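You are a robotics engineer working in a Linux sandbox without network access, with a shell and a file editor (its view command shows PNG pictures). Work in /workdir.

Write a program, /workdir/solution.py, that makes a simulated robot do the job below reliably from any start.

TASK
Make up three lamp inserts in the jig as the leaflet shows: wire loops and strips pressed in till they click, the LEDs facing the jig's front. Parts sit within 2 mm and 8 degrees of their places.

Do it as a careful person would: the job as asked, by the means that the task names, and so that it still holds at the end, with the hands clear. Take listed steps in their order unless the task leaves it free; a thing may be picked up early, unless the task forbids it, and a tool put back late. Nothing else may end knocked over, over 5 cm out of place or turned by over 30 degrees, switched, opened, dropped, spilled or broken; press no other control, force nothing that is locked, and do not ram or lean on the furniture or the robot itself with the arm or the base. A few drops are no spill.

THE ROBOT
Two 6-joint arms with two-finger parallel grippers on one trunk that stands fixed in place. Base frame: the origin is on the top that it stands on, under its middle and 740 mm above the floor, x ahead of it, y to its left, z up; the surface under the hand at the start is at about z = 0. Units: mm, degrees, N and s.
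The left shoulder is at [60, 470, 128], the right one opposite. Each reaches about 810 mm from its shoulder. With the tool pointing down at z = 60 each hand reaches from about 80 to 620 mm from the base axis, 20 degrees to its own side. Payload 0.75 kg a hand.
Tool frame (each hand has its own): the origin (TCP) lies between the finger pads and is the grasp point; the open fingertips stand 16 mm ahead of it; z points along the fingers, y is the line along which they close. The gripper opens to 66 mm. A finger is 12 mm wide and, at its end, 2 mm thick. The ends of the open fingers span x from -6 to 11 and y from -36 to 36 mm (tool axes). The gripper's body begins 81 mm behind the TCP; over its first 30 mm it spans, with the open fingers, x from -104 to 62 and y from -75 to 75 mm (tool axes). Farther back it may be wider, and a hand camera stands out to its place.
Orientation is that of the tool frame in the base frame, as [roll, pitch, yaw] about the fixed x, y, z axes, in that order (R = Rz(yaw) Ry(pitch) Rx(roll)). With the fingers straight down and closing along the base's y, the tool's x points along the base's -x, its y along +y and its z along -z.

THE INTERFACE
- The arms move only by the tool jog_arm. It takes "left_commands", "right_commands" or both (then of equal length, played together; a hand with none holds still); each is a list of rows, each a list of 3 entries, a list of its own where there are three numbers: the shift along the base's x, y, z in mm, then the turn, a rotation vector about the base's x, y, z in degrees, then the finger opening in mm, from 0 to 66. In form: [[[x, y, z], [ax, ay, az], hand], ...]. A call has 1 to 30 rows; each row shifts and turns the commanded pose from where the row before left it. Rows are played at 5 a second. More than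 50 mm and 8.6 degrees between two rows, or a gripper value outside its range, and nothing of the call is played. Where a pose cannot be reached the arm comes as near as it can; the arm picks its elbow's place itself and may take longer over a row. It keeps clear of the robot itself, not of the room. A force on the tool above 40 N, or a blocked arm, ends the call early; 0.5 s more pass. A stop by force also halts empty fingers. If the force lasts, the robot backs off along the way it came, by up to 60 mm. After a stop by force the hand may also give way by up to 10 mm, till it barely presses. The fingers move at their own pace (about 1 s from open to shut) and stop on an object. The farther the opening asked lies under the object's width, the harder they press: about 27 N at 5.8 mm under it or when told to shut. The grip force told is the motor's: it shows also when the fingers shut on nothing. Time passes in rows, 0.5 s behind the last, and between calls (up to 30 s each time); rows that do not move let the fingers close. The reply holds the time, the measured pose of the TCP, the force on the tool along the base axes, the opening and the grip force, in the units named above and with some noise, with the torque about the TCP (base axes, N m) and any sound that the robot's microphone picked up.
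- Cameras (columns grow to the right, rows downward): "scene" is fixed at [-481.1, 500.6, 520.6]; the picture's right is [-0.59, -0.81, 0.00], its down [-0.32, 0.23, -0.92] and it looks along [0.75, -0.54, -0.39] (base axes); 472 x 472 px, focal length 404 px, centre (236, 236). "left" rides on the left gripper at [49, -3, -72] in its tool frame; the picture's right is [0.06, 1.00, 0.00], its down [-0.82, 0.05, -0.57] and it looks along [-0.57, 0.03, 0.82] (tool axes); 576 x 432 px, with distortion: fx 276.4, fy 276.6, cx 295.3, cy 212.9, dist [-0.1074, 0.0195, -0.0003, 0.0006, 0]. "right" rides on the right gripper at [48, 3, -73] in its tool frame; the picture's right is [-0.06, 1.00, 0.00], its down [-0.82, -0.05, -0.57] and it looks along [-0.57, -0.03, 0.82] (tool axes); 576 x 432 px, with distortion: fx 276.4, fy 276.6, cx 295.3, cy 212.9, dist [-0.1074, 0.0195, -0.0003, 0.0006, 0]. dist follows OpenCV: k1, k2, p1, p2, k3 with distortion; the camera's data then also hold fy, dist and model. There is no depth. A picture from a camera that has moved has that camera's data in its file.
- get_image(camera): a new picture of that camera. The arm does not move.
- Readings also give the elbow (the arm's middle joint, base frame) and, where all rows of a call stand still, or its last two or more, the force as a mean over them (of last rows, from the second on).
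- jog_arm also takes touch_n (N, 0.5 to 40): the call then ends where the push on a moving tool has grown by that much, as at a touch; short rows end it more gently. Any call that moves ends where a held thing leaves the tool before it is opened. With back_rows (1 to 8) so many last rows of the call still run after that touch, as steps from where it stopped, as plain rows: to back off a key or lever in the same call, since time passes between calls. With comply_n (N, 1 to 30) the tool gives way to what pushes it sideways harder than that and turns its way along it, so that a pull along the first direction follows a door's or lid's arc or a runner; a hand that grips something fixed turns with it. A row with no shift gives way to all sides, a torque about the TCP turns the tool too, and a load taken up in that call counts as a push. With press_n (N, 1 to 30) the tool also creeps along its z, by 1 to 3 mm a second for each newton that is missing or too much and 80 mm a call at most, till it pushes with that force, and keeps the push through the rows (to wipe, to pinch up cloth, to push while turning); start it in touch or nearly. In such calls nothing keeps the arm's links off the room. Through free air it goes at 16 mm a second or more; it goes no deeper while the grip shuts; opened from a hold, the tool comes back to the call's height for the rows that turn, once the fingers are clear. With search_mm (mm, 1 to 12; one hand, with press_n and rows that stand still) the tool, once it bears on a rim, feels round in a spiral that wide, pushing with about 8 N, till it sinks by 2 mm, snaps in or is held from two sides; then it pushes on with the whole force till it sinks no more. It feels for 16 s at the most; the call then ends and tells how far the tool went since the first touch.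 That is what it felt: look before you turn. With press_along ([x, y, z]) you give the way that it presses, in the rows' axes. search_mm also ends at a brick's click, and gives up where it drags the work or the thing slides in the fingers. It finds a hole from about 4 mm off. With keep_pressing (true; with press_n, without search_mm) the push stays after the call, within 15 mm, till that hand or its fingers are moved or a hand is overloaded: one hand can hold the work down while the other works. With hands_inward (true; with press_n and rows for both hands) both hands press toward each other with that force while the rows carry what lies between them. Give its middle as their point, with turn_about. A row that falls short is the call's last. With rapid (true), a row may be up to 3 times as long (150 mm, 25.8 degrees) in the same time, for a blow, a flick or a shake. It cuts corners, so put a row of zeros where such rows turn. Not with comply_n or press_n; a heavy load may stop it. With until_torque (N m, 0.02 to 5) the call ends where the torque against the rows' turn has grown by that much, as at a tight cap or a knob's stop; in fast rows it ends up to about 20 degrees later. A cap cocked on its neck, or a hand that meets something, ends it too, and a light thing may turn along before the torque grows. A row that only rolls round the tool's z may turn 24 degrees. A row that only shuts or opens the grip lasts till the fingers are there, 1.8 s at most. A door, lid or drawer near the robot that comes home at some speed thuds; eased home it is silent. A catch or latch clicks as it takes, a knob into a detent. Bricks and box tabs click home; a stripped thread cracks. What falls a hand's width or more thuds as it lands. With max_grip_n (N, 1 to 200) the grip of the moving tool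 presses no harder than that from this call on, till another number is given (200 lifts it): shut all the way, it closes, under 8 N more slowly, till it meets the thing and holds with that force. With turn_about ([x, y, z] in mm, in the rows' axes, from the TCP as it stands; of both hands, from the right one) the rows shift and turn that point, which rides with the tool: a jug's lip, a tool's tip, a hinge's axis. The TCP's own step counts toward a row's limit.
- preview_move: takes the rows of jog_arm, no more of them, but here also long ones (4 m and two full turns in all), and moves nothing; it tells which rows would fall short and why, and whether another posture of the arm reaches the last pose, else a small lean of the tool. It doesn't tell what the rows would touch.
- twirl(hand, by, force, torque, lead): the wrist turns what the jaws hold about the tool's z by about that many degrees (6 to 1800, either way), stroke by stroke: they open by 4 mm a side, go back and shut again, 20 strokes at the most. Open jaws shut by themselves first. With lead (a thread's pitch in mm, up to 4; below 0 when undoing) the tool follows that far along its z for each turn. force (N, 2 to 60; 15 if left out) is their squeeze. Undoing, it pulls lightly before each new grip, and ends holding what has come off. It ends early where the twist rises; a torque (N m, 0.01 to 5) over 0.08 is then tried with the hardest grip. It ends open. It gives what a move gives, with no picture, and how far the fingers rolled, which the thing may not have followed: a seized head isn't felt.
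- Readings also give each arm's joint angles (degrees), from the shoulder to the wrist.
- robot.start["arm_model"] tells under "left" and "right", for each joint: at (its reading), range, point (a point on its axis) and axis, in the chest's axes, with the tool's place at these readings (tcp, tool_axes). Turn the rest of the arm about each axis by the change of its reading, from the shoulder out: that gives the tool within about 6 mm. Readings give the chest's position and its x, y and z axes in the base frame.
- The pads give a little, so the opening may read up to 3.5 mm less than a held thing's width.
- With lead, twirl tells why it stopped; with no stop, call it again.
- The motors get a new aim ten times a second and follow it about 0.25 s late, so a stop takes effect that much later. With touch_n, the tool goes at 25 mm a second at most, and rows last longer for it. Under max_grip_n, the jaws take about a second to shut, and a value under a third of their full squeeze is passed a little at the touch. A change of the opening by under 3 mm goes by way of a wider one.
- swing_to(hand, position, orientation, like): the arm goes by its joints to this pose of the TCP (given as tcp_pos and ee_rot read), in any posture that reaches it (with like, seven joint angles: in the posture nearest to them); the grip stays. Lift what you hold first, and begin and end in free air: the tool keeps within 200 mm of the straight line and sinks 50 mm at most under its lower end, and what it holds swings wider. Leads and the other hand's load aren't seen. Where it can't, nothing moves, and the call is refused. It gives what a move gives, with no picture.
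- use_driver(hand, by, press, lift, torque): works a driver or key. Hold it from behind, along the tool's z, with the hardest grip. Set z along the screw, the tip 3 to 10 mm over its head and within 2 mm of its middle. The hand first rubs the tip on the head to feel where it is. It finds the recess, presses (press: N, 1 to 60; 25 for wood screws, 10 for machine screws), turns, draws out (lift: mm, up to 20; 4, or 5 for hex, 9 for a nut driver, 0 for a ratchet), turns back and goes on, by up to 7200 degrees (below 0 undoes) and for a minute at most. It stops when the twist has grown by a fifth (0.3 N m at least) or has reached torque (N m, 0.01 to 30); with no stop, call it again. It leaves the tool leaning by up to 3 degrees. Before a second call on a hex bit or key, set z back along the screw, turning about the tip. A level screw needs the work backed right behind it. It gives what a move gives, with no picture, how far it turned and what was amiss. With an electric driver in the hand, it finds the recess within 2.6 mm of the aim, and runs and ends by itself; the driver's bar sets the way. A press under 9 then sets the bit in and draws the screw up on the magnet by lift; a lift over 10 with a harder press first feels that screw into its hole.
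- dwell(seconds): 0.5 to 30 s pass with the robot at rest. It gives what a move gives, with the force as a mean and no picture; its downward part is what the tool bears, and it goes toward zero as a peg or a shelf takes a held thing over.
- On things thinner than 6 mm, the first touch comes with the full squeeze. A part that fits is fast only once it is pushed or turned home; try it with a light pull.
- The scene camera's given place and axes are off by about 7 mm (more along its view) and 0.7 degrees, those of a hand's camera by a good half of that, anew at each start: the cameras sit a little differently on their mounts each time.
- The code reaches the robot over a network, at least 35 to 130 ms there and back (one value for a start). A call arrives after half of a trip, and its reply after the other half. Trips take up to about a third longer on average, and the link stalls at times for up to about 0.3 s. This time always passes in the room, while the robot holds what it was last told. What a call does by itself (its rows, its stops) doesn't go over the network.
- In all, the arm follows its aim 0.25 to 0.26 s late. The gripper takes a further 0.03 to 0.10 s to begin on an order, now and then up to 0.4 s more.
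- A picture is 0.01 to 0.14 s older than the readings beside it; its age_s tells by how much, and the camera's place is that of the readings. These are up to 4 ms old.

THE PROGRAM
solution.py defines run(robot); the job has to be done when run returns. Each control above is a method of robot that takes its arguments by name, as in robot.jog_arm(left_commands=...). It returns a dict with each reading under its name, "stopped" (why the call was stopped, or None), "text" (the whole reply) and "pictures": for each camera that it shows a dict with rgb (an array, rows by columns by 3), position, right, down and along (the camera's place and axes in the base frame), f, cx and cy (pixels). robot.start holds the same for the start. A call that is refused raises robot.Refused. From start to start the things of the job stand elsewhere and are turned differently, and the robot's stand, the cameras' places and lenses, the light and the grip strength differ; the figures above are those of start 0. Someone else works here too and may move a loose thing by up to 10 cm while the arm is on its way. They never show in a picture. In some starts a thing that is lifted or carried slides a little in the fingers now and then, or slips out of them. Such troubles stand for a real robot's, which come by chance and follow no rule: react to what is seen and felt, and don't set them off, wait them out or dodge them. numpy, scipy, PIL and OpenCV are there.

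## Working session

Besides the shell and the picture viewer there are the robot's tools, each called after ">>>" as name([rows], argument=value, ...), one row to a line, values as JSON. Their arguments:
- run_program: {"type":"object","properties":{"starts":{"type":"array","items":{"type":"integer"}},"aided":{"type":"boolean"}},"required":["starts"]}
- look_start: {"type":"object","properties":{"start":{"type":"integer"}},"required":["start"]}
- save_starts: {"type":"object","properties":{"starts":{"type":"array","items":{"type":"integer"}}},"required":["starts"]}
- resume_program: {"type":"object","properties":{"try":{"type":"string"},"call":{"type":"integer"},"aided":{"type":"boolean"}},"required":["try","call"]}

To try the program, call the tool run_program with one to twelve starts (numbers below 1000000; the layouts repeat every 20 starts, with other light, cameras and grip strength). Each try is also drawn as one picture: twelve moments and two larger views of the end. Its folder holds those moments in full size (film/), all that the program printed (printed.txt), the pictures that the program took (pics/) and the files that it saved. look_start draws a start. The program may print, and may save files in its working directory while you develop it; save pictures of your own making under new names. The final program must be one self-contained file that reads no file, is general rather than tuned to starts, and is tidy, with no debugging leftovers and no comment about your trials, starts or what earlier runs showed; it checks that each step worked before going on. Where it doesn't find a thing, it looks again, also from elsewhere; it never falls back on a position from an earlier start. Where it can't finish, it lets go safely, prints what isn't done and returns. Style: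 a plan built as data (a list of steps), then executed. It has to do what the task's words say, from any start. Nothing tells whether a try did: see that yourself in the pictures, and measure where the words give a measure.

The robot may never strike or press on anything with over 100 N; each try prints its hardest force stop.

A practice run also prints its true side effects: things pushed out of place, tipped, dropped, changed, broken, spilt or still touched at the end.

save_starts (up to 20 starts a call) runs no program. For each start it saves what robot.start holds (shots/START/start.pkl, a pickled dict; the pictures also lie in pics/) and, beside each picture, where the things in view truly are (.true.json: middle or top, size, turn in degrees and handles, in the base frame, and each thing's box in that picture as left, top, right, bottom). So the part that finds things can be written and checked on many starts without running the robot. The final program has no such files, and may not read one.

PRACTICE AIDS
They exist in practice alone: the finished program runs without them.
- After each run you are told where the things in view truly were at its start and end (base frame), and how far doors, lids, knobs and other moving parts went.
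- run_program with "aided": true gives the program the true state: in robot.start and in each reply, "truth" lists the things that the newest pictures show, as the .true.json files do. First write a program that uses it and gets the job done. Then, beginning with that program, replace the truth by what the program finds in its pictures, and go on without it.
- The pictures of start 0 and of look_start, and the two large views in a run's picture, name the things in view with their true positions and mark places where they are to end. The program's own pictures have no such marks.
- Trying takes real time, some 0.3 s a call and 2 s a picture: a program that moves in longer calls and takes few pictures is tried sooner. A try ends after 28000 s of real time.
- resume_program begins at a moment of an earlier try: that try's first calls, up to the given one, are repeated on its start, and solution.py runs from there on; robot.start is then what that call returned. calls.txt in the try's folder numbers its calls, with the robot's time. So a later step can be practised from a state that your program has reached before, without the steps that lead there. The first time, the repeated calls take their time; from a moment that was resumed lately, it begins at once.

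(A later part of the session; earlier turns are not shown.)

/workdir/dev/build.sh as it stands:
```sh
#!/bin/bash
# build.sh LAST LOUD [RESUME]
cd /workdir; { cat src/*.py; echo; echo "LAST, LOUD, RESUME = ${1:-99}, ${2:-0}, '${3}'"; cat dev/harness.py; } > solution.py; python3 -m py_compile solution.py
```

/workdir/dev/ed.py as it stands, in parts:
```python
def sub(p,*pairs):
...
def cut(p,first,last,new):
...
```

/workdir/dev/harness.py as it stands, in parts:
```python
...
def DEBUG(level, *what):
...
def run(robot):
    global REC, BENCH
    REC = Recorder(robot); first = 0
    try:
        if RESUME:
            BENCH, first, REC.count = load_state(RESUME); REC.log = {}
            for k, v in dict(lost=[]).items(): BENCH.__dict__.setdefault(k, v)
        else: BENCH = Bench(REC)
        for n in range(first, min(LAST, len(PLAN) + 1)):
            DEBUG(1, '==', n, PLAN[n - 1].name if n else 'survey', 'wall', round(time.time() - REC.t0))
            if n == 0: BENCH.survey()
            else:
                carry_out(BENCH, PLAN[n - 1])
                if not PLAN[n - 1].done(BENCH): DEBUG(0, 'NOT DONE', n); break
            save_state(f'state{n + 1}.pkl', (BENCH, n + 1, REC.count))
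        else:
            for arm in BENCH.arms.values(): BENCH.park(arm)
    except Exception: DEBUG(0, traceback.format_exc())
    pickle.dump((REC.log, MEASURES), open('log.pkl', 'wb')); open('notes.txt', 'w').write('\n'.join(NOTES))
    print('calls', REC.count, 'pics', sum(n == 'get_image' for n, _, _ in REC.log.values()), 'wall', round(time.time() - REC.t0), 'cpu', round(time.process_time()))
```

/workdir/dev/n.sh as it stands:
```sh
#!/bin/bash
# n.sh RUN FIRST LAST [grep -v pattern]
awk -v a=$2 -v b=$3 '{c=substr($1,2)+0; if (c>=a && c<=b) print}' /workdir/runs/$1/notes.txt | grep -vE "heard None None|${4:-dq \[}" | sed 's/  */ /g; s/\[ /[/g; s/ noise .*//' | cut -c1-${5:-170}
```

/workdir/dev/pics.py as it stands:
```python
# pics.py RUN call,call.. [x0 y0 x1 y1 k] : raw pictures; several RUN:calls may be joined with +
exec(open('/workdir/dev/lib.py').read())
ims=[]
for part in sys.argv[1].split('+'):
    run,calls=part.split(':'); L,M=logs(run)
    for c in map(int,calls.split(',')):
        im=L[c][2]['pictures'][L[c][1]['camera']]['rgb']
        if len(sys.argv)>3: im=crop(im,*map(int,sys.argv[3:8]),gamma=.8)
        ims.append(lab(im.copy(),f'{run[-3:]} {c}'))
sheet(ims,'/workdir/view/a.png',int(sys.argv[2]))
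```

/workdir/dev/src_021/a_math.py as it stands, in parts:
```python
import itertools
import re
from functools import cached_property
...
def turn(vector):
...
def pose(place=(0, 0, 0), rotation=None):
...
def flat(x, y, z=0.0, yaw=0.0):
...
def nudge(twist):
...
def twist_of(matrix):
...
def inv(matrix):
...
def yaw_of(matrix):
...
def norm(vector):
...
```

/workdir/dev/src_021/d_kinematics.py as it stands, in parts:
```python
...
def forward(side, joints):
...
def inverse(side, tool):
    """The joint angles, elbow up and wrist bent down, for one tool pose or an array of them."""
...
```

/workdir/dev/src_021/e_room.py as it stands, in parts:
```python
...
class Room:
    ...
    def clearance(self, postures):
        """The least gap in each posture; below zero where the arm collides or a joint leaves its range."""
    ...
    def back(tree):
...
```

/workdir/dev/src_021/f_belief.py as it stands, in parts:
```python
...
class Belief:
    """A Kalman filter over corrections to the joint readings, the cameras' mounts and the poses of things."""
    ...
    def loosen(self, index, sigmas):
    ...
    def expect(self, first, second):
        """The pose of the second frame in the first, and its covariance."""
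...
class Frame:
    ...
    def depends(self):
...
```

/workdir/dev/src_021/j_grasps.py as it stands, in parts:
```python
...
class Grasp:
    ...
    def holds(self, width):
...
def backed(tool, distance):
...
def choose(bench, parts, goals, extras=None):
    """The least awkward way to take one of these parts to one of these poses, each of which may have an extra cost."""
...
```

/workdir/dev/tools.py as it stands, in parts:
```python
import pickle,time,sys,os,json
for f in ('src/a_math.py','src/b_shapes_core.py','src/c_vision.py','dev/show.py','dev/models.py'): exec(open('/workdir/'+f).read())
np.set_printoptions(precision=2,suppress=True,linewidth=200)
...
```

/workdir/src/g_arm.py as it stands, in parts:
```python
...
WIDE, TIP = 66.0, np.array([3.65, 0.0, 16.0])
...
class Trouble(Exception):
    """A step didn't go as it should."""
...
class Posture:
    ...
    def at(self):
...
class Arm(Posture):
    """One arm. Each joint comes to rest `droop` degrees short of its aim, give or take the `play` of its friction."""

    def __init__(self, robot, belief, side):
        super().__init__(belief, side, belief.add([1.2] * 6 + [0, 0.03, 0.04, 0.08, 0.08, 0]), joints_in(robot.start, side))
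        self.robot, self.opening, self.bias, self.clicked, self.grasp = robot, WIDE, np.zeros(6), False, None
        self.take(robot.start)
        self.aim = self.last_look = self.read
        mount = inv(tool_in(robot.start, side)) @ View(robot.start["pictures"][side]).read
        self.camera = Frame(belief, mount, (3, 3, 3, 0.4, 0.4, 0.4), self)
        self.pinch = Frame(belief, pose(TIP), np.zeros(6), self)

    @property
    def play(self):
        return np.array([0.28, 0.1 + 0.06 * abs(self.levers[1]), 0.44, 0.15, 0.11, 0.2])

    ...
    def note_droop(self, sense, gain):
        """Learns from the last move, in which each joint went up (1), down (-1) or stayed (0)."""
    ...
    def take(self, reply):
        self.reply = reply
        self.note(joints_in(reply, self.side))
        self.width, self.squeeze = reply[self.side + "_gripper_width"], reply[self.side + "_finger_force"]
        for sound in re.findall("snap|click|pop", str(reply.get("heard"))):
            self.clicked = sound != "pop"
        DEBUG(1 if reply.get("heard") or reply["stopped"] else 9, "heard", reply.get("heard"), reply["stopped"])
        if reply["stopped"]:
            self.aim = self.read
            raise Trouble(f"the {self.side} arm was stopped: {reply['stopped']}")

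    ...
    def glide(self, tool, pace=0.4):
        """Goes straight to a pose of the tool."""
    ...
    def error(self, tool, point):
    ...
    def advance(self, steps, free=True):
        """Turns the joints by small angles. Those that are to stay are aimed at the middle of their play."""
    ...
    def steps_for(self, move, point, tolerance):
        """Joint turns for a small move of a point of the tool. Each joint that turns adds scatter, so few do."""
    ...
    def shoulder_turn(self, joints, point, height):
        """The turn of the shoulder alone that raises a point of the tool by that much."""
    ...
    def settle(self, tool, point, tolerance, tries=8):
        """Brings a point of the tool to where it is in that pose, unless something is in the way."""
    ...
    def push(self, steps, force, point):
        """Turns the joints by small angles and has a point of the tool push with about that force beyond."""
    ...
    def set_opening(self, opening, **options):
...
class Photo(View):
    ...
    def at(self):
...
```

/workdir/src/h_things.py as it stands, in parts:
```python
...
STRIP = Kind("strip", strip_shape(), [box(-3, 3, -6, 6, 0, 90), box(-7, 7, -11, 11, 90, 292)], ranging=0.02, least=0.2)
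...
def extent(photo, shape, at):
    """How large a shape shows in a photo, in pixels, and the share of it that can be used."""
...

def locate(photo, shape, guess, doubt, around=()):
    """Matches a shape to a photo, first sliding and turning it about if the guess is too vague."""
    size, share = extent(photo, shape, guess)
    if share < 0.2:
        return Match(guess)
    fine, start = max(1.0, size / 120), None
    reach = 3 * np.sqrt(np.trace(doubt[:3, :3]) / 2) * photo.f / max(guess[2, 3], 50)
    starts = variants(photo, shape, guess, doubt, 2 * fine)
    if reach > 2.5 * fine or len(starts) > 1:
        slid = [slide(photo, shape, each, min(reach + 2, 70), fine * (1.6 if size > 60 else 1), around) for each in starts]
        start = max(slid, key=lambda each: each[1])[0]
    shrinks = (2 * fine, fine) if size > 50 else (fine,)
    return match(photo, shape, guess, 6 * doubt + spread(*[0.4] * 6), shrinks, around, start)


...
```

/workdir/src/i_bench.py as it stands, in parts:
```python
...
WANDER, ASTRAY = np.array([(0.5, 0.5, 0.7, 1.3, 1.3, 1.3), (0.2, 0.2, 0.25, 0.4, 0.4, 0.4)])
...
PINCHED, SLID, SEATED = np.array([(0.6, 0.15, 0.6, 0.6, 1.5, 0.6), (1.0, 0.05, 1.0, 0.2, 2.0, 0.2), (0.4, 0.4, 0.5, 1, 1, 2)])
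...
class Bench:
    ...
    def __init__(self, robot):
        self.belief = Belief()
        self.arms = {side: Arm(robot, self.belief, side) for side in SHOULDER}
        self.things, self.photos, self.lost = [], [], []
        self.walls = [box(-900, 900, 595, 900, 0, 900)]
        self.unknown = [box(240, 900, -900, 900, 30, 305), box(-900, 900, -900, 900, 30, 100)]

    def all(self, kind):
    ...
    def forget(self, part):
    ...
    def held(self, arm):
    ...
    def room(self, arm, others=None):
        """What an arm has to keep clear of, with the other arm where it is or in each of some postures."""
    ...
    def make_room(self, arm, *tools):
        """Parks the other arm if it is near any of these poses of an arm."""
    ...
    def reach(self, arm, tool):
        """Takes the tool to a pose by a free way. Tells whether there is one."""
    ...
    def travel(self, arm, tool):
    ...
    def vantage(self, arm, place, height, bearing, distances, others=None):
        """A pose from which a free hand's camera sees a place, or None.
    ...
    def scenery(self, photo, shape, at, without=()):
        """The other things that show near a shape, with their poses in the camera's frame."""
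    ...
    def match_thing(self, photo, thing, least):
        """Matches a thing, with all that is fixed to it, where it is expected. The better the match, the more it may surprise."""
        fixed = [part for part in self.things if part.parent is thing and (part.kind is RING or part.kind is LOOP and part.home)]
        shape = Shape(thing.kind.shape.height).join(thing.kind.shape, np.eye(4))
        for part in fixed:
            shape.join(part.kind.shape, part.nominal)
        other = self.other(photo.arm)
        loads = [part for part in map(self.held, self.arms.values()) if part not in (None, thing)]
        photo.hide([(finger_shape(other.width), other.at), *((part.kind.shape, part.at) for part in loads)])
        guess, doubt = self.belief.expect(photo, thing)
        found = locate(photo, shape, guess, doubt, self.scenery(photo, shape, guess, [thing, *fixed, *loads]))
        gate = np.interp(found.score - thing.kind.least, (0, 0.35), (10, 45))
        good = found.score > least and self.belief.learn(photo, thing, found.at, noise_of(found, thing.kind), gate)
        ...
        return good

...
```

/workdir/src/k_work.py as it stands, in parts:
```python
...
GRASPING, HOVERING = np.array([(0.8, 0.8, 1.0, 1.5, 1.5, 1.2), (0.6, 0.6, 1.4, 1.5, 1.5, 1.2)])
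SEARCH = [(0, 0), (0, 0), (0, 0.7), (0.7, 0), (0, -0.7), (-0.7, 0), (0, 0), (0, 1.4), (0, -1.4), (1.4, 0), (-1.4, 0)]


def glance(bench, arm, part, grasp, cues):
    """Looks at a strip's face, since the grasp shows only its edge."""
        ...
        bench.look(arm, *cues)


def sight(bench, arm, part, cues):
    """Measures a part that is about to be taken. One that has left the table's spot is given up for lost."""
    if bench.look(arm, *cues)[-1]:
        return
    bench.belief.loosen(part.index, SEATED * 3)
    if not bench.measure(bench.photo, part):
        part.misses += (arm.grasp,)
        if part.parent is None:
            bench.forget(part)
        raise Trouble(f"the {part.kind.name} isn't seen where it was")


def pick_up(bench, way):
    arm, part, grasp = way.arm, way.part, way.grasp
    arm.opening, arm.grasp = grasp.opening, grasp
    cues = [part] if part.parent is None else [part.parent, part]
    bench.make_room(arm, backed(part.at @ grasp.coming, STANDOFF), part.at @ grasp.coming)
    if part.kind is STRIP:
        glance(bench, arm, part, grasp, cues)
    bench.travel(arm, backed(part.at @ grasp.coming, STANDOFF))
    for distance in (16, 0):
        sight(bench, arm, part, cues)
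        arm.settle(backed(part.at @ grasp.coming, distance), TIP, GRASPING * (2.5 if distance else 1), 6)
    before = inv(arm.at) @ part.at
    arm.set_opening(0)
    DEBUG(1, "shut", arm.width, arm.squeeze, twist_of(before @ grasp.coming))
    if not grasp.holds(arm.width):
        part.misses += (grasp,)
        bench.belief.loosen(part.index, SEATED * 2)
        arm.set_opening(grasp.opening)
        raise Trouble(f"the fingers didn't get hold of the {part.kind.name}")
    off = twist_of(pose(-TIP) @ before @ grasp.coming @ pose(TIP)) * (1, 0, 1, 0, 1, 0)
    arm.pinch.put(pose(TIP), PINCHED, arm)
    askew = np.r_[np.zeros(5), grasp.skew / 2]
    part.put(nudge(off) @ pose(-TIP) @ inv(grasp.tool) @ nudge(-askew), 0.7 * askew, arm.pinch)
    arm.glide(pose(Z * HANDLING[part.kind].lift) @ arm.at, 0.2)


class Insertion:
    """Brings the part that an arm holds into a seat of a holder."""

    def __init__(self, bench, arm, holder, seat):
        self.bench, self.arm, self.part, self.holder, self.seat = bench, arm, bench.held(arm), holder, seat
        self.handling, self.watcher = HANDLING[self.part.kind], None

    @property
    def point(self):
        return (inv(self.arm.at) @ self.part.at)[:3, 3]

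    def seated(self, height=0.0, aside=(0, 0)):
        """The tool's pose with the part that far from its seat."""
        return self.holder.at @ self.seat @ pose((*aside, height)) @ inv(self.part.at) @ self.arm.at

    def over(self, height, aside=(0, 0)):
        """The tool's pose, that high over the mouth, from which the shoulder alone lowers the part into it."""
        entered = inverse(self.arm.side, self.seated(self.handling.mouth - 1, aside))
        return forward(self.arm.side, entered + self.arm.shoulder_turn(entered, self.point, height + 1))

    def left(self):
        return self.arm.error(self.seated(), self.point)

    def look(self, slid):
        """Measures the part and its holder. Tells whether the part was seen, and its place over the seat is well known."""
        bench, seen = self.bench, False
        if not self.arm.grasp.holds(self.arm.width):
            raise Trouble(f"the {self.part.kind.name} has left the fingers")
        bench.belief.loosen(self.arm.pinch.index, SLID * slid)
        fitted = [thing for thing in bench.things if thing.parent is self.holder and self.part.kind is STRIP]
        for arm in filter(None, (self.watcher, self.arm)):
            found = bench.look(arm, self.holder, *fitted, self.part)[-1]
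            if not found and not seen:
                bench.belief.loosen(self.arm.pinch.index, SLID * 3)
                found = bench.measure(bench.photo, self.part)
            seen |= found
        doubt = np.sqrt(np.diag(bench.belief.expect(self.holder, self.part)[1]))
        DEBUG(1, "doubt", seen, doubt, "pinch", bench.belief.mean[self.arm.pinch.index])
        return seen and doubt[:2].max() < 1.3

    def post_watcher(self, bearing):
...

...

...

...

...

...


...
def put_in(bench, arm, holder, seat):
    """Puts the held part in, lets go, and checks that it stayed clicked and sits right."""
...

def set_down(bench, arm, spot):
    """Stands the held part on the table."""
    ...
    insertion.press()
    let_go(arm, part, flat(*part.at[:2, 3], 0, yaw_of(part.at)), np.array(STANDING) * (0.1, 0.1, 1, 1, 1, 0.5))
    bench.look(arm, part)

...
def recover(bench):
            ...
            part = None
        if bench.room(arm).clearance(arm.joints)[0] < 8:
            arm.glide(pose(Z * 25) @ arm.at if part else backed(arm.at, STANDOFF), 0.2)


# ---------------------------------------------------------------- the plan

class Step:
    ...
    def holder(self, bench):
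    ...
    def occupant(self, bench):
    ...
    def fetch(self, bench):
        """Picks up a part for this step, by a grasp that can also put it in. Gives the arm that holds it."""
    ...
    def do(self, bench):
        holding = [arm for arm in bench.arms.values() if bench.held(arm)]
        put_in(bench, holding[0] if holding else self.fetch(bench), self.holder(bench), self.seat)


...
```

```bash
cd /workdir; cat > /tmp/e.py <<'EOF'
exec(open('/workdir/dev/ed.py').read())
sub('src/g_arm.py',
('''        self.robot, self.opening, self.bias, self.clicked, self.grasp = robot, WIDE, np.zeros(6), False, None
''','''        self.robot, self.opening, self.bias, self.grasp, self.sounds = robot, WIDE, np.zeros(6), None, sounds
'''),
('''    """One arm. Each joint comes to rest `droop` degrees short of its aim, give or take the `play` of its friction."""

    def __init__(self, robot, belief, side):
''','''    """One arm. Each joint comes to rest `droop` degrees short of its aim, give or take the `play` of its friction.

    To the list `sounds` it adds 1 for each part that is heard to click in, and -1 for each that pops out.
    """

    def __init__(self, robot, belief, sounds, side):
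'''),
('''        for sound in re.findall("snap|click|pop", str(reply.get("heard"))):
            self.clicked = sound != "pop"
''','''        self.sounds += [-1 if sound == "pop" else 1 for sound in re.findall("snap|click|pop", str(reply.get("heard")))]
'''))
sub('src/i_bench.py',
('''        self.belief = Belief()
        self.arms = {side: Arm(robot, self.belief, side) for side in SHOULDER}
''','''        self.belief, self.sounds = Belief(), []
        self.arms = {side: Arm(robot, self.belief, self.sounds, side) for side in SHOULDER}
'''))
cut('src/k_work.py','SEARCH = ','def glance','''SEARCH = [(0, 0), (0, 0), (0, 0), (0, 0.9), (0.9, 0), (0, -0.9), (-0.9, 0)]


''')
cut('src/k_work.py','def sight(','class Insertion','''def sight(bench, arm, part, cues):
    """Measures a part that is about to be taken. One that has left the table's spot is given up for lost."""
    if not bench.look(arm, *cues)[-1]:
        part.misses += (arm.grasp,)
        if part.parent is None:
            bench.forget(part)
        raise Trouble(f"the {part.kind.name} isn't seen where it was")


def grip(bench, way):
    """Shuts a hand on a part."""
    arm, part, grasp = way.arm, way.part, way.grasp
    arm.opening, arm.grasp = grasp.opening, grasp
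    cues = [part] if part.parent is None else [part.parent, part]
    bench.make_room(arm, backed(part.at @ grasp.coming, STANDOFF), part.at @ grasp.coming)
    if part.kind is STRIP:
        glance(bench, arm, part, grasp, cues)
    bench.travel(arm, backed(part.at @ grasp.coming, STANDOFF))
    for distance in (16, 0):
        sight(bench, arm, part, cues)
        arm.settle(backed(part.at @ grasp.coming, distance), TIP, GRASPING * (2.5 if distance else 1), 6)
    before = inv(arm.at) @ part.at
    arm.set_opening(0)
    DEBUG(1, "shut", arm.width, arm.squeeze, twist_of(before @ grasp.coming))
    if not grasp.holds(arm.width):
        part.misses += (grasp,)
        bench.belief.loosen(part.index, SEATED * 2)
        arm.set_opening(grasp.opening)
        raise Trouble(f"the fingers didn't get hold of the {part.kind.name}")
    off = twist_of(pose(-TIP) @ before @ grasp.coming @ pose(TIP)) * (1, 0, 1, 0, 1, 0)
    arm.pinch.put(pose(TIP), PINCHED, arm)
    askew = np.r_[np.zeros(5), grasp.skew / 2]
    part.put(nudge(off) @ pose(-TIP) @ inv(grasp.tool) @ nudge(-askew), 0.7 * askew, arm.pinch)


def pick_up(bench, way):
    grip(bench, way)
    way.arm.glide(pose(Z * HANDLING[way.part.kind].lift) @ way.arm.at, 0.2)


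''')
cut('src/k_work.py','class Insertion','def set_down','''class Insertion:
    """Brings the part that an arm holds into a seat of a holder."""

    def __init__(self, bench, arm, holder, seat):
        self.bench, self.arm, self.part, self.holder, self.seat = bench, arm, bench.held(arm), holder, seat
        self.handling, self.watcher, self.earlier = HANDLING[self.part.kind], None, len(bench.sounds)

    @property
    def point(self):
        return (inv(self.arm.at) @ self.part.at)[:3, 3]

    @property
    def clicked(self):
        """A click that follows a pop may be another part's, so it counts only with this part at its seat."""
        sounds = self.bench.sounds[self.earlier:]
        return sum(sounds) > 0 or sounds[-1:] == [1] and abs(self.left()[2]) < 3.5

    def seated(self, height=0.0, aside=(0, 0)):
        """The tool's pose with the part that far from its seat."""
        return self.holder.at @ self.seat @ pose((*aside, height)) @ inv(self.part.at) @ self.arm.at

    def over(self, height, aside=(0, 0)):
        """The tool's pose, that high over the mouth, from which the shoulder alone lowers the part into it."""
        entered = inverse(self.arm.side, self.seated(self.handling.mouth - 1, aside))
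        return forward(self.arm.side, entered + self.arm.shoulder_turn(entered, self.point, height + 1))

    def outlook(self):
        """The tool's pose for a first look at the holder. A hand that holds a strip sees it only from farther back."""
        if self.part.kind is not STRIP:
            return self.over(25)
        ahead = self.seated()[:3, 2] * [1, 1, 0]
        tools = np.array([pose(-distance * ahead / norm(ahead)) @ self.over(14) for distance in (55, 45, 35, 0)])
        return tools[np.argmax(self.bench.room(self.arm, []).clearance(inverse(self.arm.side, tools)) > 4)]

    def left(self):
        return self.arm.error(self.seated(), self.point)

    def look(self, slid, *landmarks):
        """Measures the part and its holder. Tells whether both were seen, and the part's place over the seat is well known."""
        bench = self.bench
        if not self.arm.grasp.holds(self.arm.width):
            raise Trouble(f"the {self.part.kind.name} has left the fingers")
        bench.belief.loosen(self.arm.pinch.index, SLID * slid)
        seen = np.any([bench.look(arm, self.part, *landmarks, self.holder) for arm in filter(None, (self.watcher, self.arm))], 0)
        doubt = np.sqrt(np.diag(bench.belief.expect(self.holder, self.part)[1]))
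        DEBUG(1, "doubt", seen, doubt, "pinch", bench.belief.mean[self.arm.pinch.index])
        return seen[0] and seen[-1] and doubt[:2].max() < 1.3

    def post_watcher(self, bearing):
        """Brings the other hand's camera to where it sees the part and its seat."""
        other, place = self.bench.other(self.arm), self.holder.at @ self.seat @ pose(Z * (self.handling.mouth + 8))
        other.opening = WIDE
        postures = [self.arm.joints, *inverse(self.arm.side, np.array([self.outlook(), self.over(14), self.seated()]))]
        tool = self.bench.vantage(other, place, 30, bearing, (130, 160, 195, 235, 280), postures)
        if tool is not None and self.bench.reach(other, tool):
            self.watcher = other

    def approach(self, bearing):
        """Brings the part over its holder, watched by the other hand from that bearing, if any."""
        bench = self.bench
        if bearing is not None:
            self.post_watcher(bearing)
        if not self.watcher:
            bench.make_room(self.arm, self.outlook(), self.seated())
        bench.travel(self.arm, self.outlook())
        bench.belief.loosen(self.holder.index, SEATED * 0.5 * self.handling.clicks)
        self.look(1, *bench.all(JIG))
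        if self.part.kind is STRIP:
            self.arm.glide(self.over(12), 0.3)

    def hover(self, aside):
        """Brings the part just over the mouth, until a look calls for little change. Tells whether it is sure to be there."""
        self.arm.settle(self.over(3.5, aside), self.point, HOVERING * 2, 4)
        for _ in range(3):
            sure = self.look(0.4)
            off = self.arm.error(self.over(3, aside), self.point)
            self.arm.settle(self.over(3, aside), self.point, HOVERING)
            if norm(off[:2]) < 2.2 and norm(off[3:]) < 4:
                return sure
        return False

    def lower(self):
        """Lowers the part to where it is in the funnel or through it."""
        arm, handling = self.arm, self.handling
        for _ in range(4):
            steps = arm.shoulder_turn(arm.joints, self.point, self.left()[2] + handling.throat - 2)
            arm.advance(steps, False)
            if -self.left()[2] < handling.mouth + 1.2:
                return
            DEBUG(1, "lower", self.left())
            arm.note_droop(np.sign(steps), 0.4)

    def ease(self):
        self.arm.push(np.zeros(6), -Z * 2, self.point)
        DEBUG(1, "eased", self.left(), self.clicked, self.arm.reply[self.arm.side + "_ft_force"])

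    def press(self):
        """Pushes the part down, the harder the longer it sticks, till it sits firmly; then eases off. Tells whether it is home."""
        arm, handling, force, before = self.arm, self.handling, 0, np.inf
        for _ in range(24):
            left = self.left()
            height = -left[2]
            DEBUG(1, "press", force, left, self.clicked, arm.reply[arm.side + "_ft_force"])
            stuck, before = before - height < 0.6, height
            if force and stuck and (self.clicked if handling.clicks else height < 1.5):
                self.ease()
                if self.clicked or not handling.clicks:
                    return True
            force += 3 * (stuck or self.clicked and not force)
            limit = 6 if height > handling.throat - 0.5 else handling.push
            if force > limit or height < -4 or norm(left[:2]) > 4 or norm(left[3:]) > 8:
                break
            sinking = 1 if stuck or self.clicked else 3
            arm.push(arm.steps_for(np.r_[0, 0, -sinking, 0.7 * left[3:]], self.point, HOVERING), -Z * force, self.point)
        self.ease()
        return self.clicked

    def run(self):
        """Tries until the part is home, each time a little differently."""
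        bearings = {0: 25 if self.part.kind is STRIP else None, 2: 55, 5: 10}
        for attempt, aside in enumerate(SEARCH):
            if attempt in bearings and not self.clicked:
                self.approach(bearings[attempt])
            if self.clicked or self.hover(aside) or attempt > 2:
                self.lower()
                if self.press():
                    return
                self.bench.belief.loosen(self.arm.depends[:6], ASTRAY / 2)
                self.look(1)
            self.arm.glide(pose(Z * (self.left()[2] + self.handling.mouth + 10)) @ self.arm.at, 0.2)
        raise Trouble(f"the {self.part.kind.name} doesn't go in")

    def let_go(self):
        """Opens the fingers and draws them back. A part that pops out as they open is pressed in again first."""
        arm = self.arm
        for _ in range(3):
            was_clicked = self.clicked
            arm.set_opening(arm.grasp.width + 7)
            if self.clicked or not was_clicked:
                break
            arm.set_opening(0)
            self.press()
        else:
            arm.set_opening(arm.grasp.width + 7)
        clicked = self.clicked
        self.part.put(self.seat, SEATED, self.holder)
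        arm.glide(backed(arm.at, STANDOFF), 0.2)
        return clicked and self.bench.sounds[-1] == 1

    def check(self, clicked):
        """Looks whether the part sits right, and counts whether the parts in its holder are all clicked in."""
        bench, part = self.bench, self.part
        seen = [bench.look(arm, self.holder, part)[-1] for arm in filter(None, (self.arm, self.watcher))]
        off = twist_of(inv(self.seat) @ part.local)
        DEBUG(1, "seated", clicked, seen, off)
        if self.handling.clicks:
            mates = [each for each in bench.things if each.parent is self.holder]
            elsewhere = [each for each in bench.all(LOOP) + bench.all(STRIP) if each.home and each not in mates]
            for each in mates:
                each.home = sum(bench.sounds) >= len(mates + elsewhere) or each is part and clicked
        else:
            part.home = any(seen) and norm(off[:3]) < 2 and norm(off[3:]) < 6
        if not part.home:
            raise Trouble(f"the {part.kind.name} doesn't sit right")


''')
sub('src/k_work.py',
('''    let_go(arm, part, flat(*part.at[:2, 3], 0, yaw_of(part.at)), np.array(STANDING) * (0.1, 0.1, 1, 1, 1, 0.5))
''','''    spot = flat(*part.at[:2, 3], 0, yaw_of(part.at))
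    insertion.let_go()
    part.put(spot, np.array(STANDING) * (0.1, 0.1, 1, 1, 1, 0.5))
'''),
('''        if bench.room(arm).clearance(arm.joints)[0] < 8:
            arm.glide(pose(Z * 25) @ arm.at if part else backed(arm.at, STANDOFF), 0.2)
''','''        if bench.room(arm).clearance(arm.joints)[0] < 8:
            bench.belief.loosen(arm.depends[:6], ASTRAY)
            with contextlib.suppress(Trouble):
                arm.glide(pose(Z * 25) @ arm.at if part else backed(arm.at, STANDOFF), 0.2)
'''),
('''        holding = [arm for arm in bench.arms.values() if bench.held(arm)]
        put_in(bench, holding[0] if holding else self.fetch(bench), self.holder(bench), self.seat)
''','''        holder, occupant = self.holder(bench), self.occupant(bench)
        if occupant and HANDLING[self.kind].clicks:
            way = choose(bench, [occupant], [holder.at @ self.seat])
            grip(bench, way)
            insertion = Insertion(bench, way.arm, holder, self.seat)
            insertion.press()
        else:
            holding = [arm for arm in bench.arms.values() if bench.held(arm)]
            insertion = Insertion(bench, holding[0] if holding else self.fetch(bench), holder, self.seat)
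            insertion.run()
        insertion.check(insertion.let_go())
'''))
sub('src/a_math.py',('import itertools\n','import contextlib\nimport itertools\n'))
sub('dev/harness.py',("for k, v in dict(lost=[]).items(): BENCH.__dict__.setdefault(k, v)",
"""for k, v in dict(lost=[], sounds=[1] * sum(t.home for t in BENCH.things if t.kind in (LOOP, STRIP))).items(): BENCH.__dict__.setdefault(k, v)
            for a in BENCH.arms.values(): a.sounds = BENCH.sounds"""))
EOF
python3 /tmp/e.py; dev/build.sh 99 0 /workdir/runs/021_start4/state12.pkl; grep -n "== 12" runs/021_start4/notes.txt;  grep -n "== 10" runs/021_start5/notes.txt; grep -n "== 2" runs/021_start7/notes.txt
```

```text
768:[334] == 12 strip in the left ring wall 559
496:[227] == 10 strip in the right ring wall 403
66:[38] == 2 cap in the left ring wall 78
```

>>> resume_program(try="021_start4", call=334)

```text
start 4: the program ran to its end; ended at 465 s after 32 calls; force stops 0; side effects: none; picture: runs/023_start4/film.png
truly, at the start (base frame, mm): switch cap middle [346.0, 219.0, 11.0], turned 146.0 degrees; switch cap middle [241.0, 549.0, 11.0], turned 97.0 degrees; switch cap middle [140.0, 122.0, 11.0], turned -55.0 degrees; wire loop middle [239.0, -79.0, 24.0], turned -90.0 degrees; wire loop middle [239.0, -124.0, 24.0], turned -90.0 degrees; light strip middle [367.0, 498.0, 156.0], turned 180.0 degrees; wire loop middle [239.0, -169.0, 24.0], turned -90.0 degrees; wire loop middle [291.0, -79.0, 24.0], turned -90.0 degrees; light strip middle [367.0, 440.0, 156.0], turned 180.0 degrees; wire loop middle [291.0, -124.0, 24.0], turned -90.0 degrees; wire loop middle [291.0, -171.0, 24.0], turned -90.0 degrees; light strip middle [367.0, 382.0, 156.0], turned 180.0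 degrees; insert leaflet middle [518.0, 5.0, 133.0], turned -98.0 degrees; led stick middle [357.0, -382.0, 44.0], turned -90.0 degrees; battery middle [313.0, -382.0, 35.0], turned -90.0 degrees; white knob middle [220.0, -360.0, 8.0], turned -90.0 degrees
truly, at the end (base frame, mm): switch cap middle [266.0, 150.0, 23.0], turned 179.0 degrees; switch cap middle [266.0, 240.0, 23.0], turned 180.0 degrees; switch cap middle [266.0, 60.0, 23.0], turned 179.0 degrees; wire loop middle [281.0, 240.0, 28.0], turned 0.0 degrees; wire loop middle [281.0, 150.0, 28.0], turned -2.0 degrees; light strip middle [269.0, 60.0, 169.0], turned 179.0 degrees; wire loop middle [281.0, 60.0, 28.0], turned 1.0 degrees; wire loop middle [257.0, 240.0, 28.0], turned -1.0 degrees; light strip middle [269.0, 150.0, 169.0], turned 180.0 degrees; wire loop middle [257.0, 150.0, 28.0], turned 2.0 degrees; wire loop middle [257.0, 61.0, 28.0], turned -1.0 degrees; light strip middle [269.0, 240.0, 169.0], turned -180.0 degrees; led stick middle [357.0, -382.0, 44.0], turned -90.0 degrees; led stick middle [357.0, -430.0, 44.0], turned -90.0 degrees; battery middle [313.0, -382.0, 35.0], turned -90.0 degrees; battery middle [313.0, -430.0, 35.0], turned -90.0 degrees
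calls 366 pics 9 wall 61 cpu 6
```

```bash
cd /workdir; dev/n.sh 023_start4 343 370 'dq \[|step \[|settled' 150; dev/build.sh 11 0 /workdir/runs/021_start5/state10.pkl
```

```text
[343] shut 0.60 29.10 [-0.28 0.65 -0.47 -0.09 -0.26 0.25]
[344] vantage 195.00 28.13 29.88 50.00 0.00 12.00 [30.] [89.3 57.6 29.43 -44.85 69.07 66.83]
[347] see strip True 0.80 inn [2.52 3.9 2.44 1.19 -0.99 1.47] prior [3.08 3.6 4.08 2.57 0.88 0.9 ]
[347] see jig True 0.76 inn [0.8 2.24 -1.11 0.05 0.1 0.06] prior [1.97 1.43 1.61 0.38 0.43 0.43]
[347] see cap True 0.71 inn [1.41 0.73 0.39 0.04 -0.2 0.6 ] prior [0.78 0.52 0.81 0.66 0.68 1.16]
[348] see strip True 0.83 inn [-0.21 0.46 1.21 -0.33 0.05 0.36] prior [0.64 1.17 0.98 1. 0.61 0.62]
[348] see jig True 0.62 inn [-0.36 -2.67 1.5 -0.69 0.49 0.01] prior [1.97 1.18 1.3 0.32 0.4 0.47]
[348] see cap True 0.81 inn [0.29 0.79 -0.16 0.23 -0.32 0.61] prior [0.53 0.72 0.53 0.52 0.57 0.69]
[348] doubt [True True True] [0.58 0.54 0.55 0.83 0.47 0.75] pinch [-1.56 0.03 0.75 -0.21 -1.33 0.05]
[351] see strip True 0.59 inn [1.28 2.55 2.3 -0.12 -0.19 0.7 ] prior [1.18 1.27 1.03 1.1 0.45 0.64]
[351] see cap True 0.68 inn [0.31 0.79 0.19 0.12 -0.13 -0.06] prior [0.61 0.37 0.56 0.43 0.43 0.51]
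[352] see strip True 0.87 inn [-0.09 0.95 -1.42 0.72 -0.07 0.09] prior [0.18 0.7 0.56 0.62 0.23 0.56]
[352] see cap True 0.90 inn [-0.34 0.31 0.23 -0.14 0.11 0.43] prior [0.84 0.79 0.62 0.4 0.43 0.49]
[352] doubt [True True] [0.32 0.38 0.35 0.65 0.44 0.67] pinch [-1.31 0.05 1.16 -0.23 -1.5 0.03]
[355] press 0 [1.43 -0.23 -4.91 -0.4 -0.97 -0.28] False [-3.1, -0.2, 1.3]
[356] press 0 [0.75 0.55 -3.58 -0.29 -0.71 0.02] False [-0.4, -0.6, 1.4]
[357] press 0 [0.22 0.69 -0.85 -0.27 -0.64 0.24] False [-0.9, 2.1, 2.2]
[358] heard snap None
[358] press 0 [-0.97 0.88 0.29 0.03 -0.39 0.36] True [-3.4, 4.0, 7.9]
[359] press 3 [-0.64 0.61 0.21 -0.05 0.03 0.95] True [-1.6, -0.1, 9.1]
[360] eased [-0.3 0.2 -0.02 -0.18 -0.01 0.99] True [1.7, -1.9, 2.6]
[363] see cap True 0.83 inn [-0.47 0.44 -0.29 -0.06 -0.06 -1. ] prior [0.84 0.73 0.66 0.4 0.41 0.47]
[363] see strip True 0.78 inn [-0.4 -0.05 -0.51 -0.02 -0.17 1.19] prior [0.45 0.61 0.62 1.05 1.05 2.03]
[364] see cap True 0.64 inn [-0.21 0.98 0.92 -0.03 -0.17 -0.86] prior [0.66 0.4 0.65 0.33 0.35 0.37]
[364] see strip True 0.72 inn [0.5 0.62 1.97 0.05 -0.25 4.44] prior [0.54 0.48 0.58 0.9 0.65 1.49]
[364] seated True [True, True] [-0.39 -0.02 0.28 0.37 -0.26 1.15]
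```

>>> resume_program(try="021_start5", call=227)

```text
start 5: the program ran to its end; ended at 354 s after 33 calls; force stops 0; side effects: none; picture: runs/024_start5/film.png
truly, at the start (base frame, mm): switch cap middle [309.0, 425.0, 11.0], turned -142.0 degrees; switch cap middle [122.0, 2.0, 11.0], turned -25.0 degrees; switch cap middle [116.0, 224.0, 11.0], turned -156.0 degrees; wire loop middle [239.0, -229.0, 24.0], turned -90.0 degrees; wire loop middle [239.0, -274.0, 24.0], turned -90.0 degrees; light strip middle [367.0, 348.0, 156.0], turned 180.0 degrees; wire loop middle [239.0, -319.0, 24.0], turned -90.0 degrees; wire loop middle [291.0, -229.0, 24.0], turned -90.0 degrees; light strip middle [367.0, 290.0, 156.0], turned 180.0 degrees; wire loop middle [291.0, -274.0, 24.0], turned -90.0 degrees; wire loop middle [291.0, -321.0, 24.0], turned -90.0 degrees; light strip middle [367.0, 232.0, 156.0], turned 180.0 degrees; insert leaflet middle [519.0, -23.0, 133.0], turned -105.0 degrees; led stick middle [357.0, -532.0, 44.0], turned -90.0 degrees; battery middle [313.0, -532.0, 35.0], turned -90.0 degrees; led stick middle [357.0, -580.0, 44.0], turned -90.0 degrees
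truly, at the end (base frame, mm): switch cap middle [267.0, 89.0, 23.0], turned 179.0 degrees; switch cap middle [266.0, -90.0, 23.0], turned -179.0 degrees; switch cap middle [267.0, -1.0, 23.0], turned -179.0 degrees; wire loop middle [281.0, 0.0, 28.0], turned 2.0 degrees; light strip middle [269.0, -90.0, 169.0], turned -180.0 degrees; wire loop middle [257.0, -90.0, 28.0], turned 2.0 degrees; light strip middle [367.0, 290.0, 156.0], turned 180.0 degrees; wire loop middle [281.0, -89.0, 28.0], turned 0.0 degrees; wire loop middle [257.0, -1.0, 28.0], turned -2.0 degrees; light strip middle [367.0, 232.0, 156.0], turned 180.0 degrees; led stick middle [357.0, -532.0, 44.0], turned -90.0 degrees; battery middle [313.0, -532.0, 35.0], turned -90.0 degrees; led stick middle [357.0, -580.0, 44.0], turned -90.0 degrees; battery middle [313.0, -580.0, 35.0], turned -90.0 degrees; white knob middle [220.0, -510.0, 8.0], turned -90.0 degrees; led stick middle [357.0, -628.0, 44.0], turned -90.0 degrees
calls 260 pics 9 wall 80 cpu 6
```

```bash
cd /workdir; dev/build.sh 3 0 /workdir/runs/021_start7/state2.pkl
```

```text
(no output)
```

>>> resume_program(try="021_start7", call=38)

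```text
start 7: the program ran to its end; ended at 123 s after 49 calls; force stops 0; side effects: none; picture: runs/025_start7/film.png
truly, at the start (base frame, mm): switch cap middle [338.0, 368.0, 11.0], turned -137.0 degrees; switch cap middle [107.0, 269.0, 11.0], turned -2.0 degrees; switch cap middle [190.0, 153.0, 11.0], turned -69.0 degrees; wire loop middle [289.0, -229.0, 24.0], turned -90.0 degrees; light strip middle [417.0, 348.0, 156.0], turned 180.0 degrees; wire loop middle [341.0, -229.0, 24.0], turned -90.0 degrees; light strip middle [417.0, 290.0, 156.0], turned -180.0 degrees; wire loop middle [341.0, -274.0, 24.0], turned -90.0 degrees; light strip middle [417.0, 232.0, 156.0], turned -180.0 degrees; led stick middle [407.0, -532.0, 44.0], turned -90.0 degrees; battery middle [363.0, -532.0, 35.0], turned -90.0 degrees; led stick middle [407.0, -580.0, 44.0], turned -90.0 degrees; battery middle [363.0, -580.0, 35.0], turned -90.0 degrees; insert leaflet middle [547.0, -47.0, 133.0], turned -89.0 degrees; led stick middle [407.0, -628.0, 44.0], turned -90.0 degrees; battery middle [363.0, -628.0, 35.0], turned -90.0 degrees
truly, at the end (base frame, mm): switch cap middle [316.0, 90.0, 23.0], turned 179.0 degrees; switch cap middle [107.0, 269.0, 11.0], turned -2.0 degrees; switch cap middle [317.0, -90.0, 23.0], turned -179.0 degrees; wire loop middle [289.0, -229.0, 24.0], turned -90.0 degrees; wire loop middle [289.0, -274.0, 24.0], turned -90.0 degrees; light strip middle [417.0, 348.0, 156.0], turned 180.0 degrees; wire loop middle [289.0, -319.0, 24.0], turned -90.0 degrees; wire loop middle [341.0, -229.0, 24.0], turned -90.0 degrees; light strip middle [417.0, 290.0, 156.0], turned -180.0 degrees; wire loop middle [341.0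, -274.0, 24.0], turned -90.0 degrees; light strip middle [417.0, 232.0, 156.0], turned -180.0 degrees; led stick middle [407.0, -532.0, 44.0], turned -90.0 degrees; battery middle [363.0, -532.0, 35.0], turned -90.0 degrees; white knob middle [270.0, -510.0, 8.0], turned -90.0 degrees; led stick middle [407.0, -580.0, 44.0], turned -90.0 degrees; battery middle [363.0, -580.0, 35.0], turned -90.0 degrees
calls 87 pics 11 wall 79 cpu 5
```

```bash
cd /workdir; dev/n.sh 025_start7 44 70 'dq \[|step \[|settled' 150 | head -30
```

```text
[47] shut 5.40 20.30 [0.51 -0.32 -0.35 -0.22 -0.09 -0.29]
[50] see cap True 0.82 inn [0.26 -0.7 -0.32 -0.09 -0.98 0.27] prior [0.24 1.34 1.21 2.5 0.64 0.65]
[50] see jig False 0.00 inn [0. 0. 0. 0. 0. 0.] prior [2.91 2.32 2.68 0.48 0.44 0.99]
[50] see jig False 0.00 inn [0. 0. 0. 0. 0. 0.] prior [3.86 3.35 3.7 0.68 0.61 1.09]
[50] see ring False 0.00 inn [0. 0. 0. 0. 0. 0.] prior [2.36 2.33 2.19 0.49 0.45 1.03]
[50] see ring False 0.00 inn [0. 0. 0. 0. 0. 0.] prior [3.35 3.36 3. 0.68 0.62 1.13]
[50] doubt [True False False] [2.28 2.22 2.21 0.7 0.57 1.1 ] pinch [-0.6 0.04 0.21 -0.66 -0.12 -0.18]
[53] see cap True 0.84 inn [-0. -0.01 -0.14 0.19 -0.15 0.01] prior [0.13 0.5 0.6 0.94 0.37 0.38]
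[53] see ring False 0.00 inn [0. 0. 0. 0. 0. 0.] prior [2.32 2.26 2.21 0.5 0.45 1.04]
[53] see ring False 0.00 inn [0. 0. 0. 0. 0. 0.] prior [3.23 3.21 3. 0.68 0.61 1.14]
[53] doubt [True False] [2.29 2.23 2.24 0.67 0.53 1.08] pinch [-0.62 0.03 0.29 -0.71 0.02 -0.18]
[61] see cap True 0.84 inn [-0.05 -0.02 -0.05 0.01 0.06 0.01] prior [0.1 0.49 0.55 0.92 0.3 0.3 ]
[61] see ring False 0.00 inn [0. 0. 0. 0. 0. 0.] prior [2.34 2.28 2.23 0.5 0.45 1.04]
[61] see ring False 0.00 inn [0. 0. 0. 0. 0. 0.] prior [3.25 3.23 3.01 0.69 0.62 1.14]
[61] doubt [True False] [2.31 2.24 2.27 0.67 0.52 1.07] pinch [-0.64 0.03 0.32 -0.69 0.03 -0.18]
[63] vantage 235.00 25.05 60.06 40.00 0.00 25.00 [30.] [67.61 10.12 112.15 -15.48 18.61 20.56]
[66] see cap True 0.71 inn [-5.16 2.14 -3.05 1.04 -0.33 0.01] prior [6.44 6.87 9.68 2.53 1.32 1.62]
[66] see jig True 0.79 inn [-0.33 0.78 0.12 0.51 0.55 -0.12] prior [2.8 2.4 2.29 0.68 0.79 0.79]
[66] see ring True 0.85 inn [-0.32 -0.15 0.25 -0.18 0.33 0.21] prior [0.64 0.49 0.65 0.31 0.3 0.42]
[67] see cap True 0.82 inn [-0.09 -0.26 0.29 -0.86 0.2 0.05] prior [0.11 1.02 0.95 1.36 0.32 0.32]
[67] see jig False 0.00 inn [0. 0. 0. 0. 0. 0.] prior [1.73 1.69 1.25 0.37 0.36 0.91]
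[67] see jig False 0.00 inn [0. 0. 0. 0. 0. 0.] prior [3.04 2.95 2.84 0.6 0.56 1.02]
[67] see ring True 0.82 inn [0.92 1.45 -0.08 0.26 0.04 -1.21] prior [1.11 1.7 0.93 0.39 0.37 0.95]
[67] doubt [True True True] [0.24 0.35 0.5 0.55 0.42 0.65] pinch [-0.68 0.02 0.42 -0.59 0.06 -0.21]
[69] see cap True 0.78 inn [-0.11 0.3 1.02 0.2 0.35 0.46] prior [0.58 0.8 0.86 0.99 0.48 0.7 ]
[69] see ring True 0.84 inn [-0.31 -0.57 0.38 -0.02 0.05 0.01] prior [0.43 0.51 0.52 0.24 0.27 0.36]
[70] see cap True 0.85 inn [-0.08 -0.02 0.05 -0.15 0.09 -0.1 ] prior [0.09 0.44 0.54 0.8 0.27 0.27]
[70] see ring True 0.89 inn [0.16 0.12 -0.07 0.21 -0.08 -3.22] prior [0.34 0.41 0.56 0.33 0.34 0.58]
[70] doubt [True True] [0.17 0.27 0.45 0.51 0.38 0.49] pinch [-0.65 0.02 0.36 -0.55 0.1 -0.16]
```

```bash
cd /workdir; python3 dev/pics.py 025_start7:50,53 2
```

```text
(no output)
```

View /workdir/view/a.png

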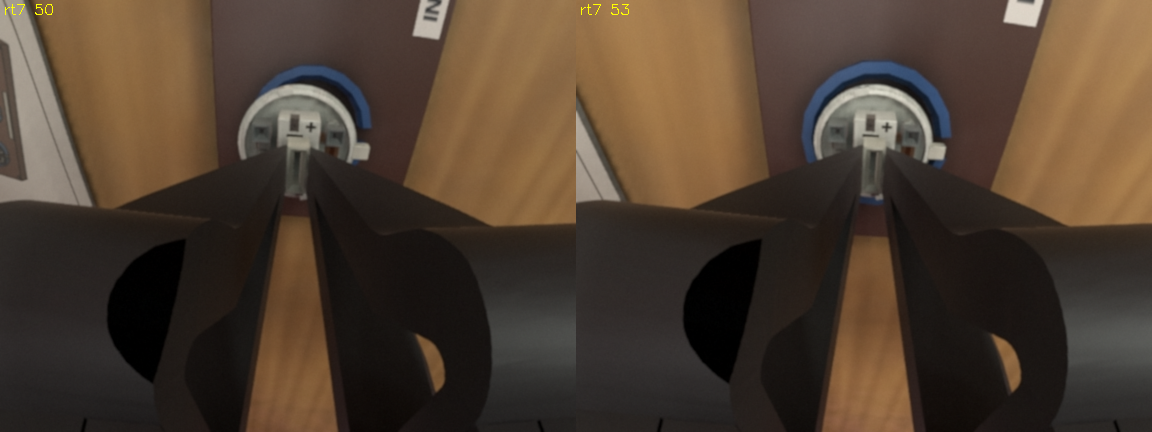

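```bash
cd /workdir; cat > /tmp/e.py <<'EOF'
exec(open('/workdir/dev/ed.py').read())
cut('src/k_work.py','    def outlook(self)','    def left(self)','''    def outlook(self):
        """The tool's pose for a first look at the holder: off to the side, where the hand and its load don't hide it."""
        tool, target = self.over(18), self.holder.at[:3, 3] + 8 * Z
        camera, sight = (tool @ self.arm.camera.local)[:3, 3], tool[:3, :3] @ turn(Y * -4) @ Z
        shift = target - camera - sight * (target[2] - camera[2]) / sight[2]
        tools = np.array([pose(shift * min(1, most / norm(shift))) @ tool for most in (0, 25, 40, 60)])
        roomy = self.bench.room(self.arm, []).clearance(inverse(self.arm.side, tools)) > 10
        return tools[np.flatnonzero(roomy).max(initial=0)]

''')
sub('src/k_work.py',('''        if self.part.kind is STRIP:
            self.arm.glide(self.over(12), 0.3)
''','''        self.arm.glide(self.over(12), 0.3)
'''))
sub('src/h_things.py',
('''def locate(photo, shape, guess, doubt, around=()):
    """Matches a shape to a photo, first sliding and turning it about if the guess is too vague."""
    size, share = extent(photo, shape, guess)
    if share < 0.2:
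''','''def locate(photo, shape, guess, doubt, around=(), showing=0.2):
    """Matches a shape, if that share of it shows in a photo, first sliding and turning it about if the guess is too vague."""
    size, share = extent(photo, shape, guess)
    if share < showing:
'''))
sub('src/i_bench.py',
('''        found = locate(photo, shape, guess, doubt, self.scenery(photo, shape, guess, [thing, *fixed, *loads]))
''','''        around = self.scenery(photo, shape, guess, [thing, *fixed, *loads])
        found = locate(photo, shape, guess, doubt, around, 0.2 if np.trace(doubt[:3, :3]) > 4 else 0.08)
'''))
EOF
python3 /tmp/e.py; dev/build.sh 5 0 /workdir/runs/021_start7/state2.pkl
```

```text
(no output)
```

>>> resume_program(try="021_start7", call=38)

```text
start 7: the program ran to its end; ended at 168 s after 80 calls; force stops 0; side effects: none; picture: runs/026_start7/film.png
truly, at the start (base frame, mm): switch cap middle [338.0, 368.0, 11.0], turned -137.0 degrees; switch cap middle [107.0, 269.0, 11.0], turned -2.0 degrees; switch cap middle [190.0, 153.0, 11.0], turned -69.0 degrees; wire loop middle [289.0, -229.0, 24.0], turned -90.0 degrees; light strip middle [417.0, 348.0, 156.0], turned 180.0 degrees; wire loop middle [341.0, -229.0, 24.0], turned -90.0 degrees; light strip middle [417.0, 290.0, 156.0], turned -180.0 degrees; wire loop middle [341.0, -274.0, 24.0], turned -90.0 degrees; light strip middle [417.0, 232.0, 156.0], turned -180.0 degrees; led stick middle [407.0, -532.0, 44.0], turned -90.0 degrees; battery middle [363.0, -532.0, 35.0], turned -90.0 degrees; led stick middle [407.0, -580.0, 44.0], turned -90.0 degrees; battery middle [363.0, -580.0, 35.0], turned -90.0 degrees; insert leaflet middle [547.0, -47.0, 133.0], turned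 -89.0 degrees; led stick middle [407.0, -628.0, 44.0], turned -90.0 degrees; battery middle [363.0, -628.0, 35.0], turned -90.0 degrees
truly, at the end (base frame, mm): switch cap middle [317.0, 90.0, 23.0], turned 179.0 degrees; switch cap middle [317.0, 0.0, 23.0], turned -179.0 degrees; switch cap middle [317.0, -90.0, 23.0], turned -179.0 degrees; wire loop middle [289.0, -229.0, 24.0], turned -90.0 degrees; wire loop middle [332.0, 90.0, 28.0], turned 0.0 degrees; light strip middle [417.0, 348.0, 156.0], turned 180.0 degrees; wire loop middle [289.0, -319.0, 24.0], turned -90.0 degrees; wire loop middle [341.0, -229.0, 24.0], turned -90.0 degrees; light strip middle [417.0, 290.0, 156.0], turned -180.0 degrees; wire loop middle [341.0, -274.0, 24.0], turned -90.0 degrees; light strip middle [417.0, 232.0, 156.0], turned -180.0 degrees; led stick middle [407.0, -532.0, 44.0], turned -90.0 degrees; battery middle [363.0, -532.0, 35.0], turned -90.0 degrees; white knob middle [270.0, -510.0, 8.0], turned -90.0 degrees; led stick middle [407.0, -580.0, 44.0], turned -90.0 degrees; battery middle [363.0, -580.0, 35.0], turned -90.0 degrees
calls 118 pics 15 wall 151 cpu 7
```

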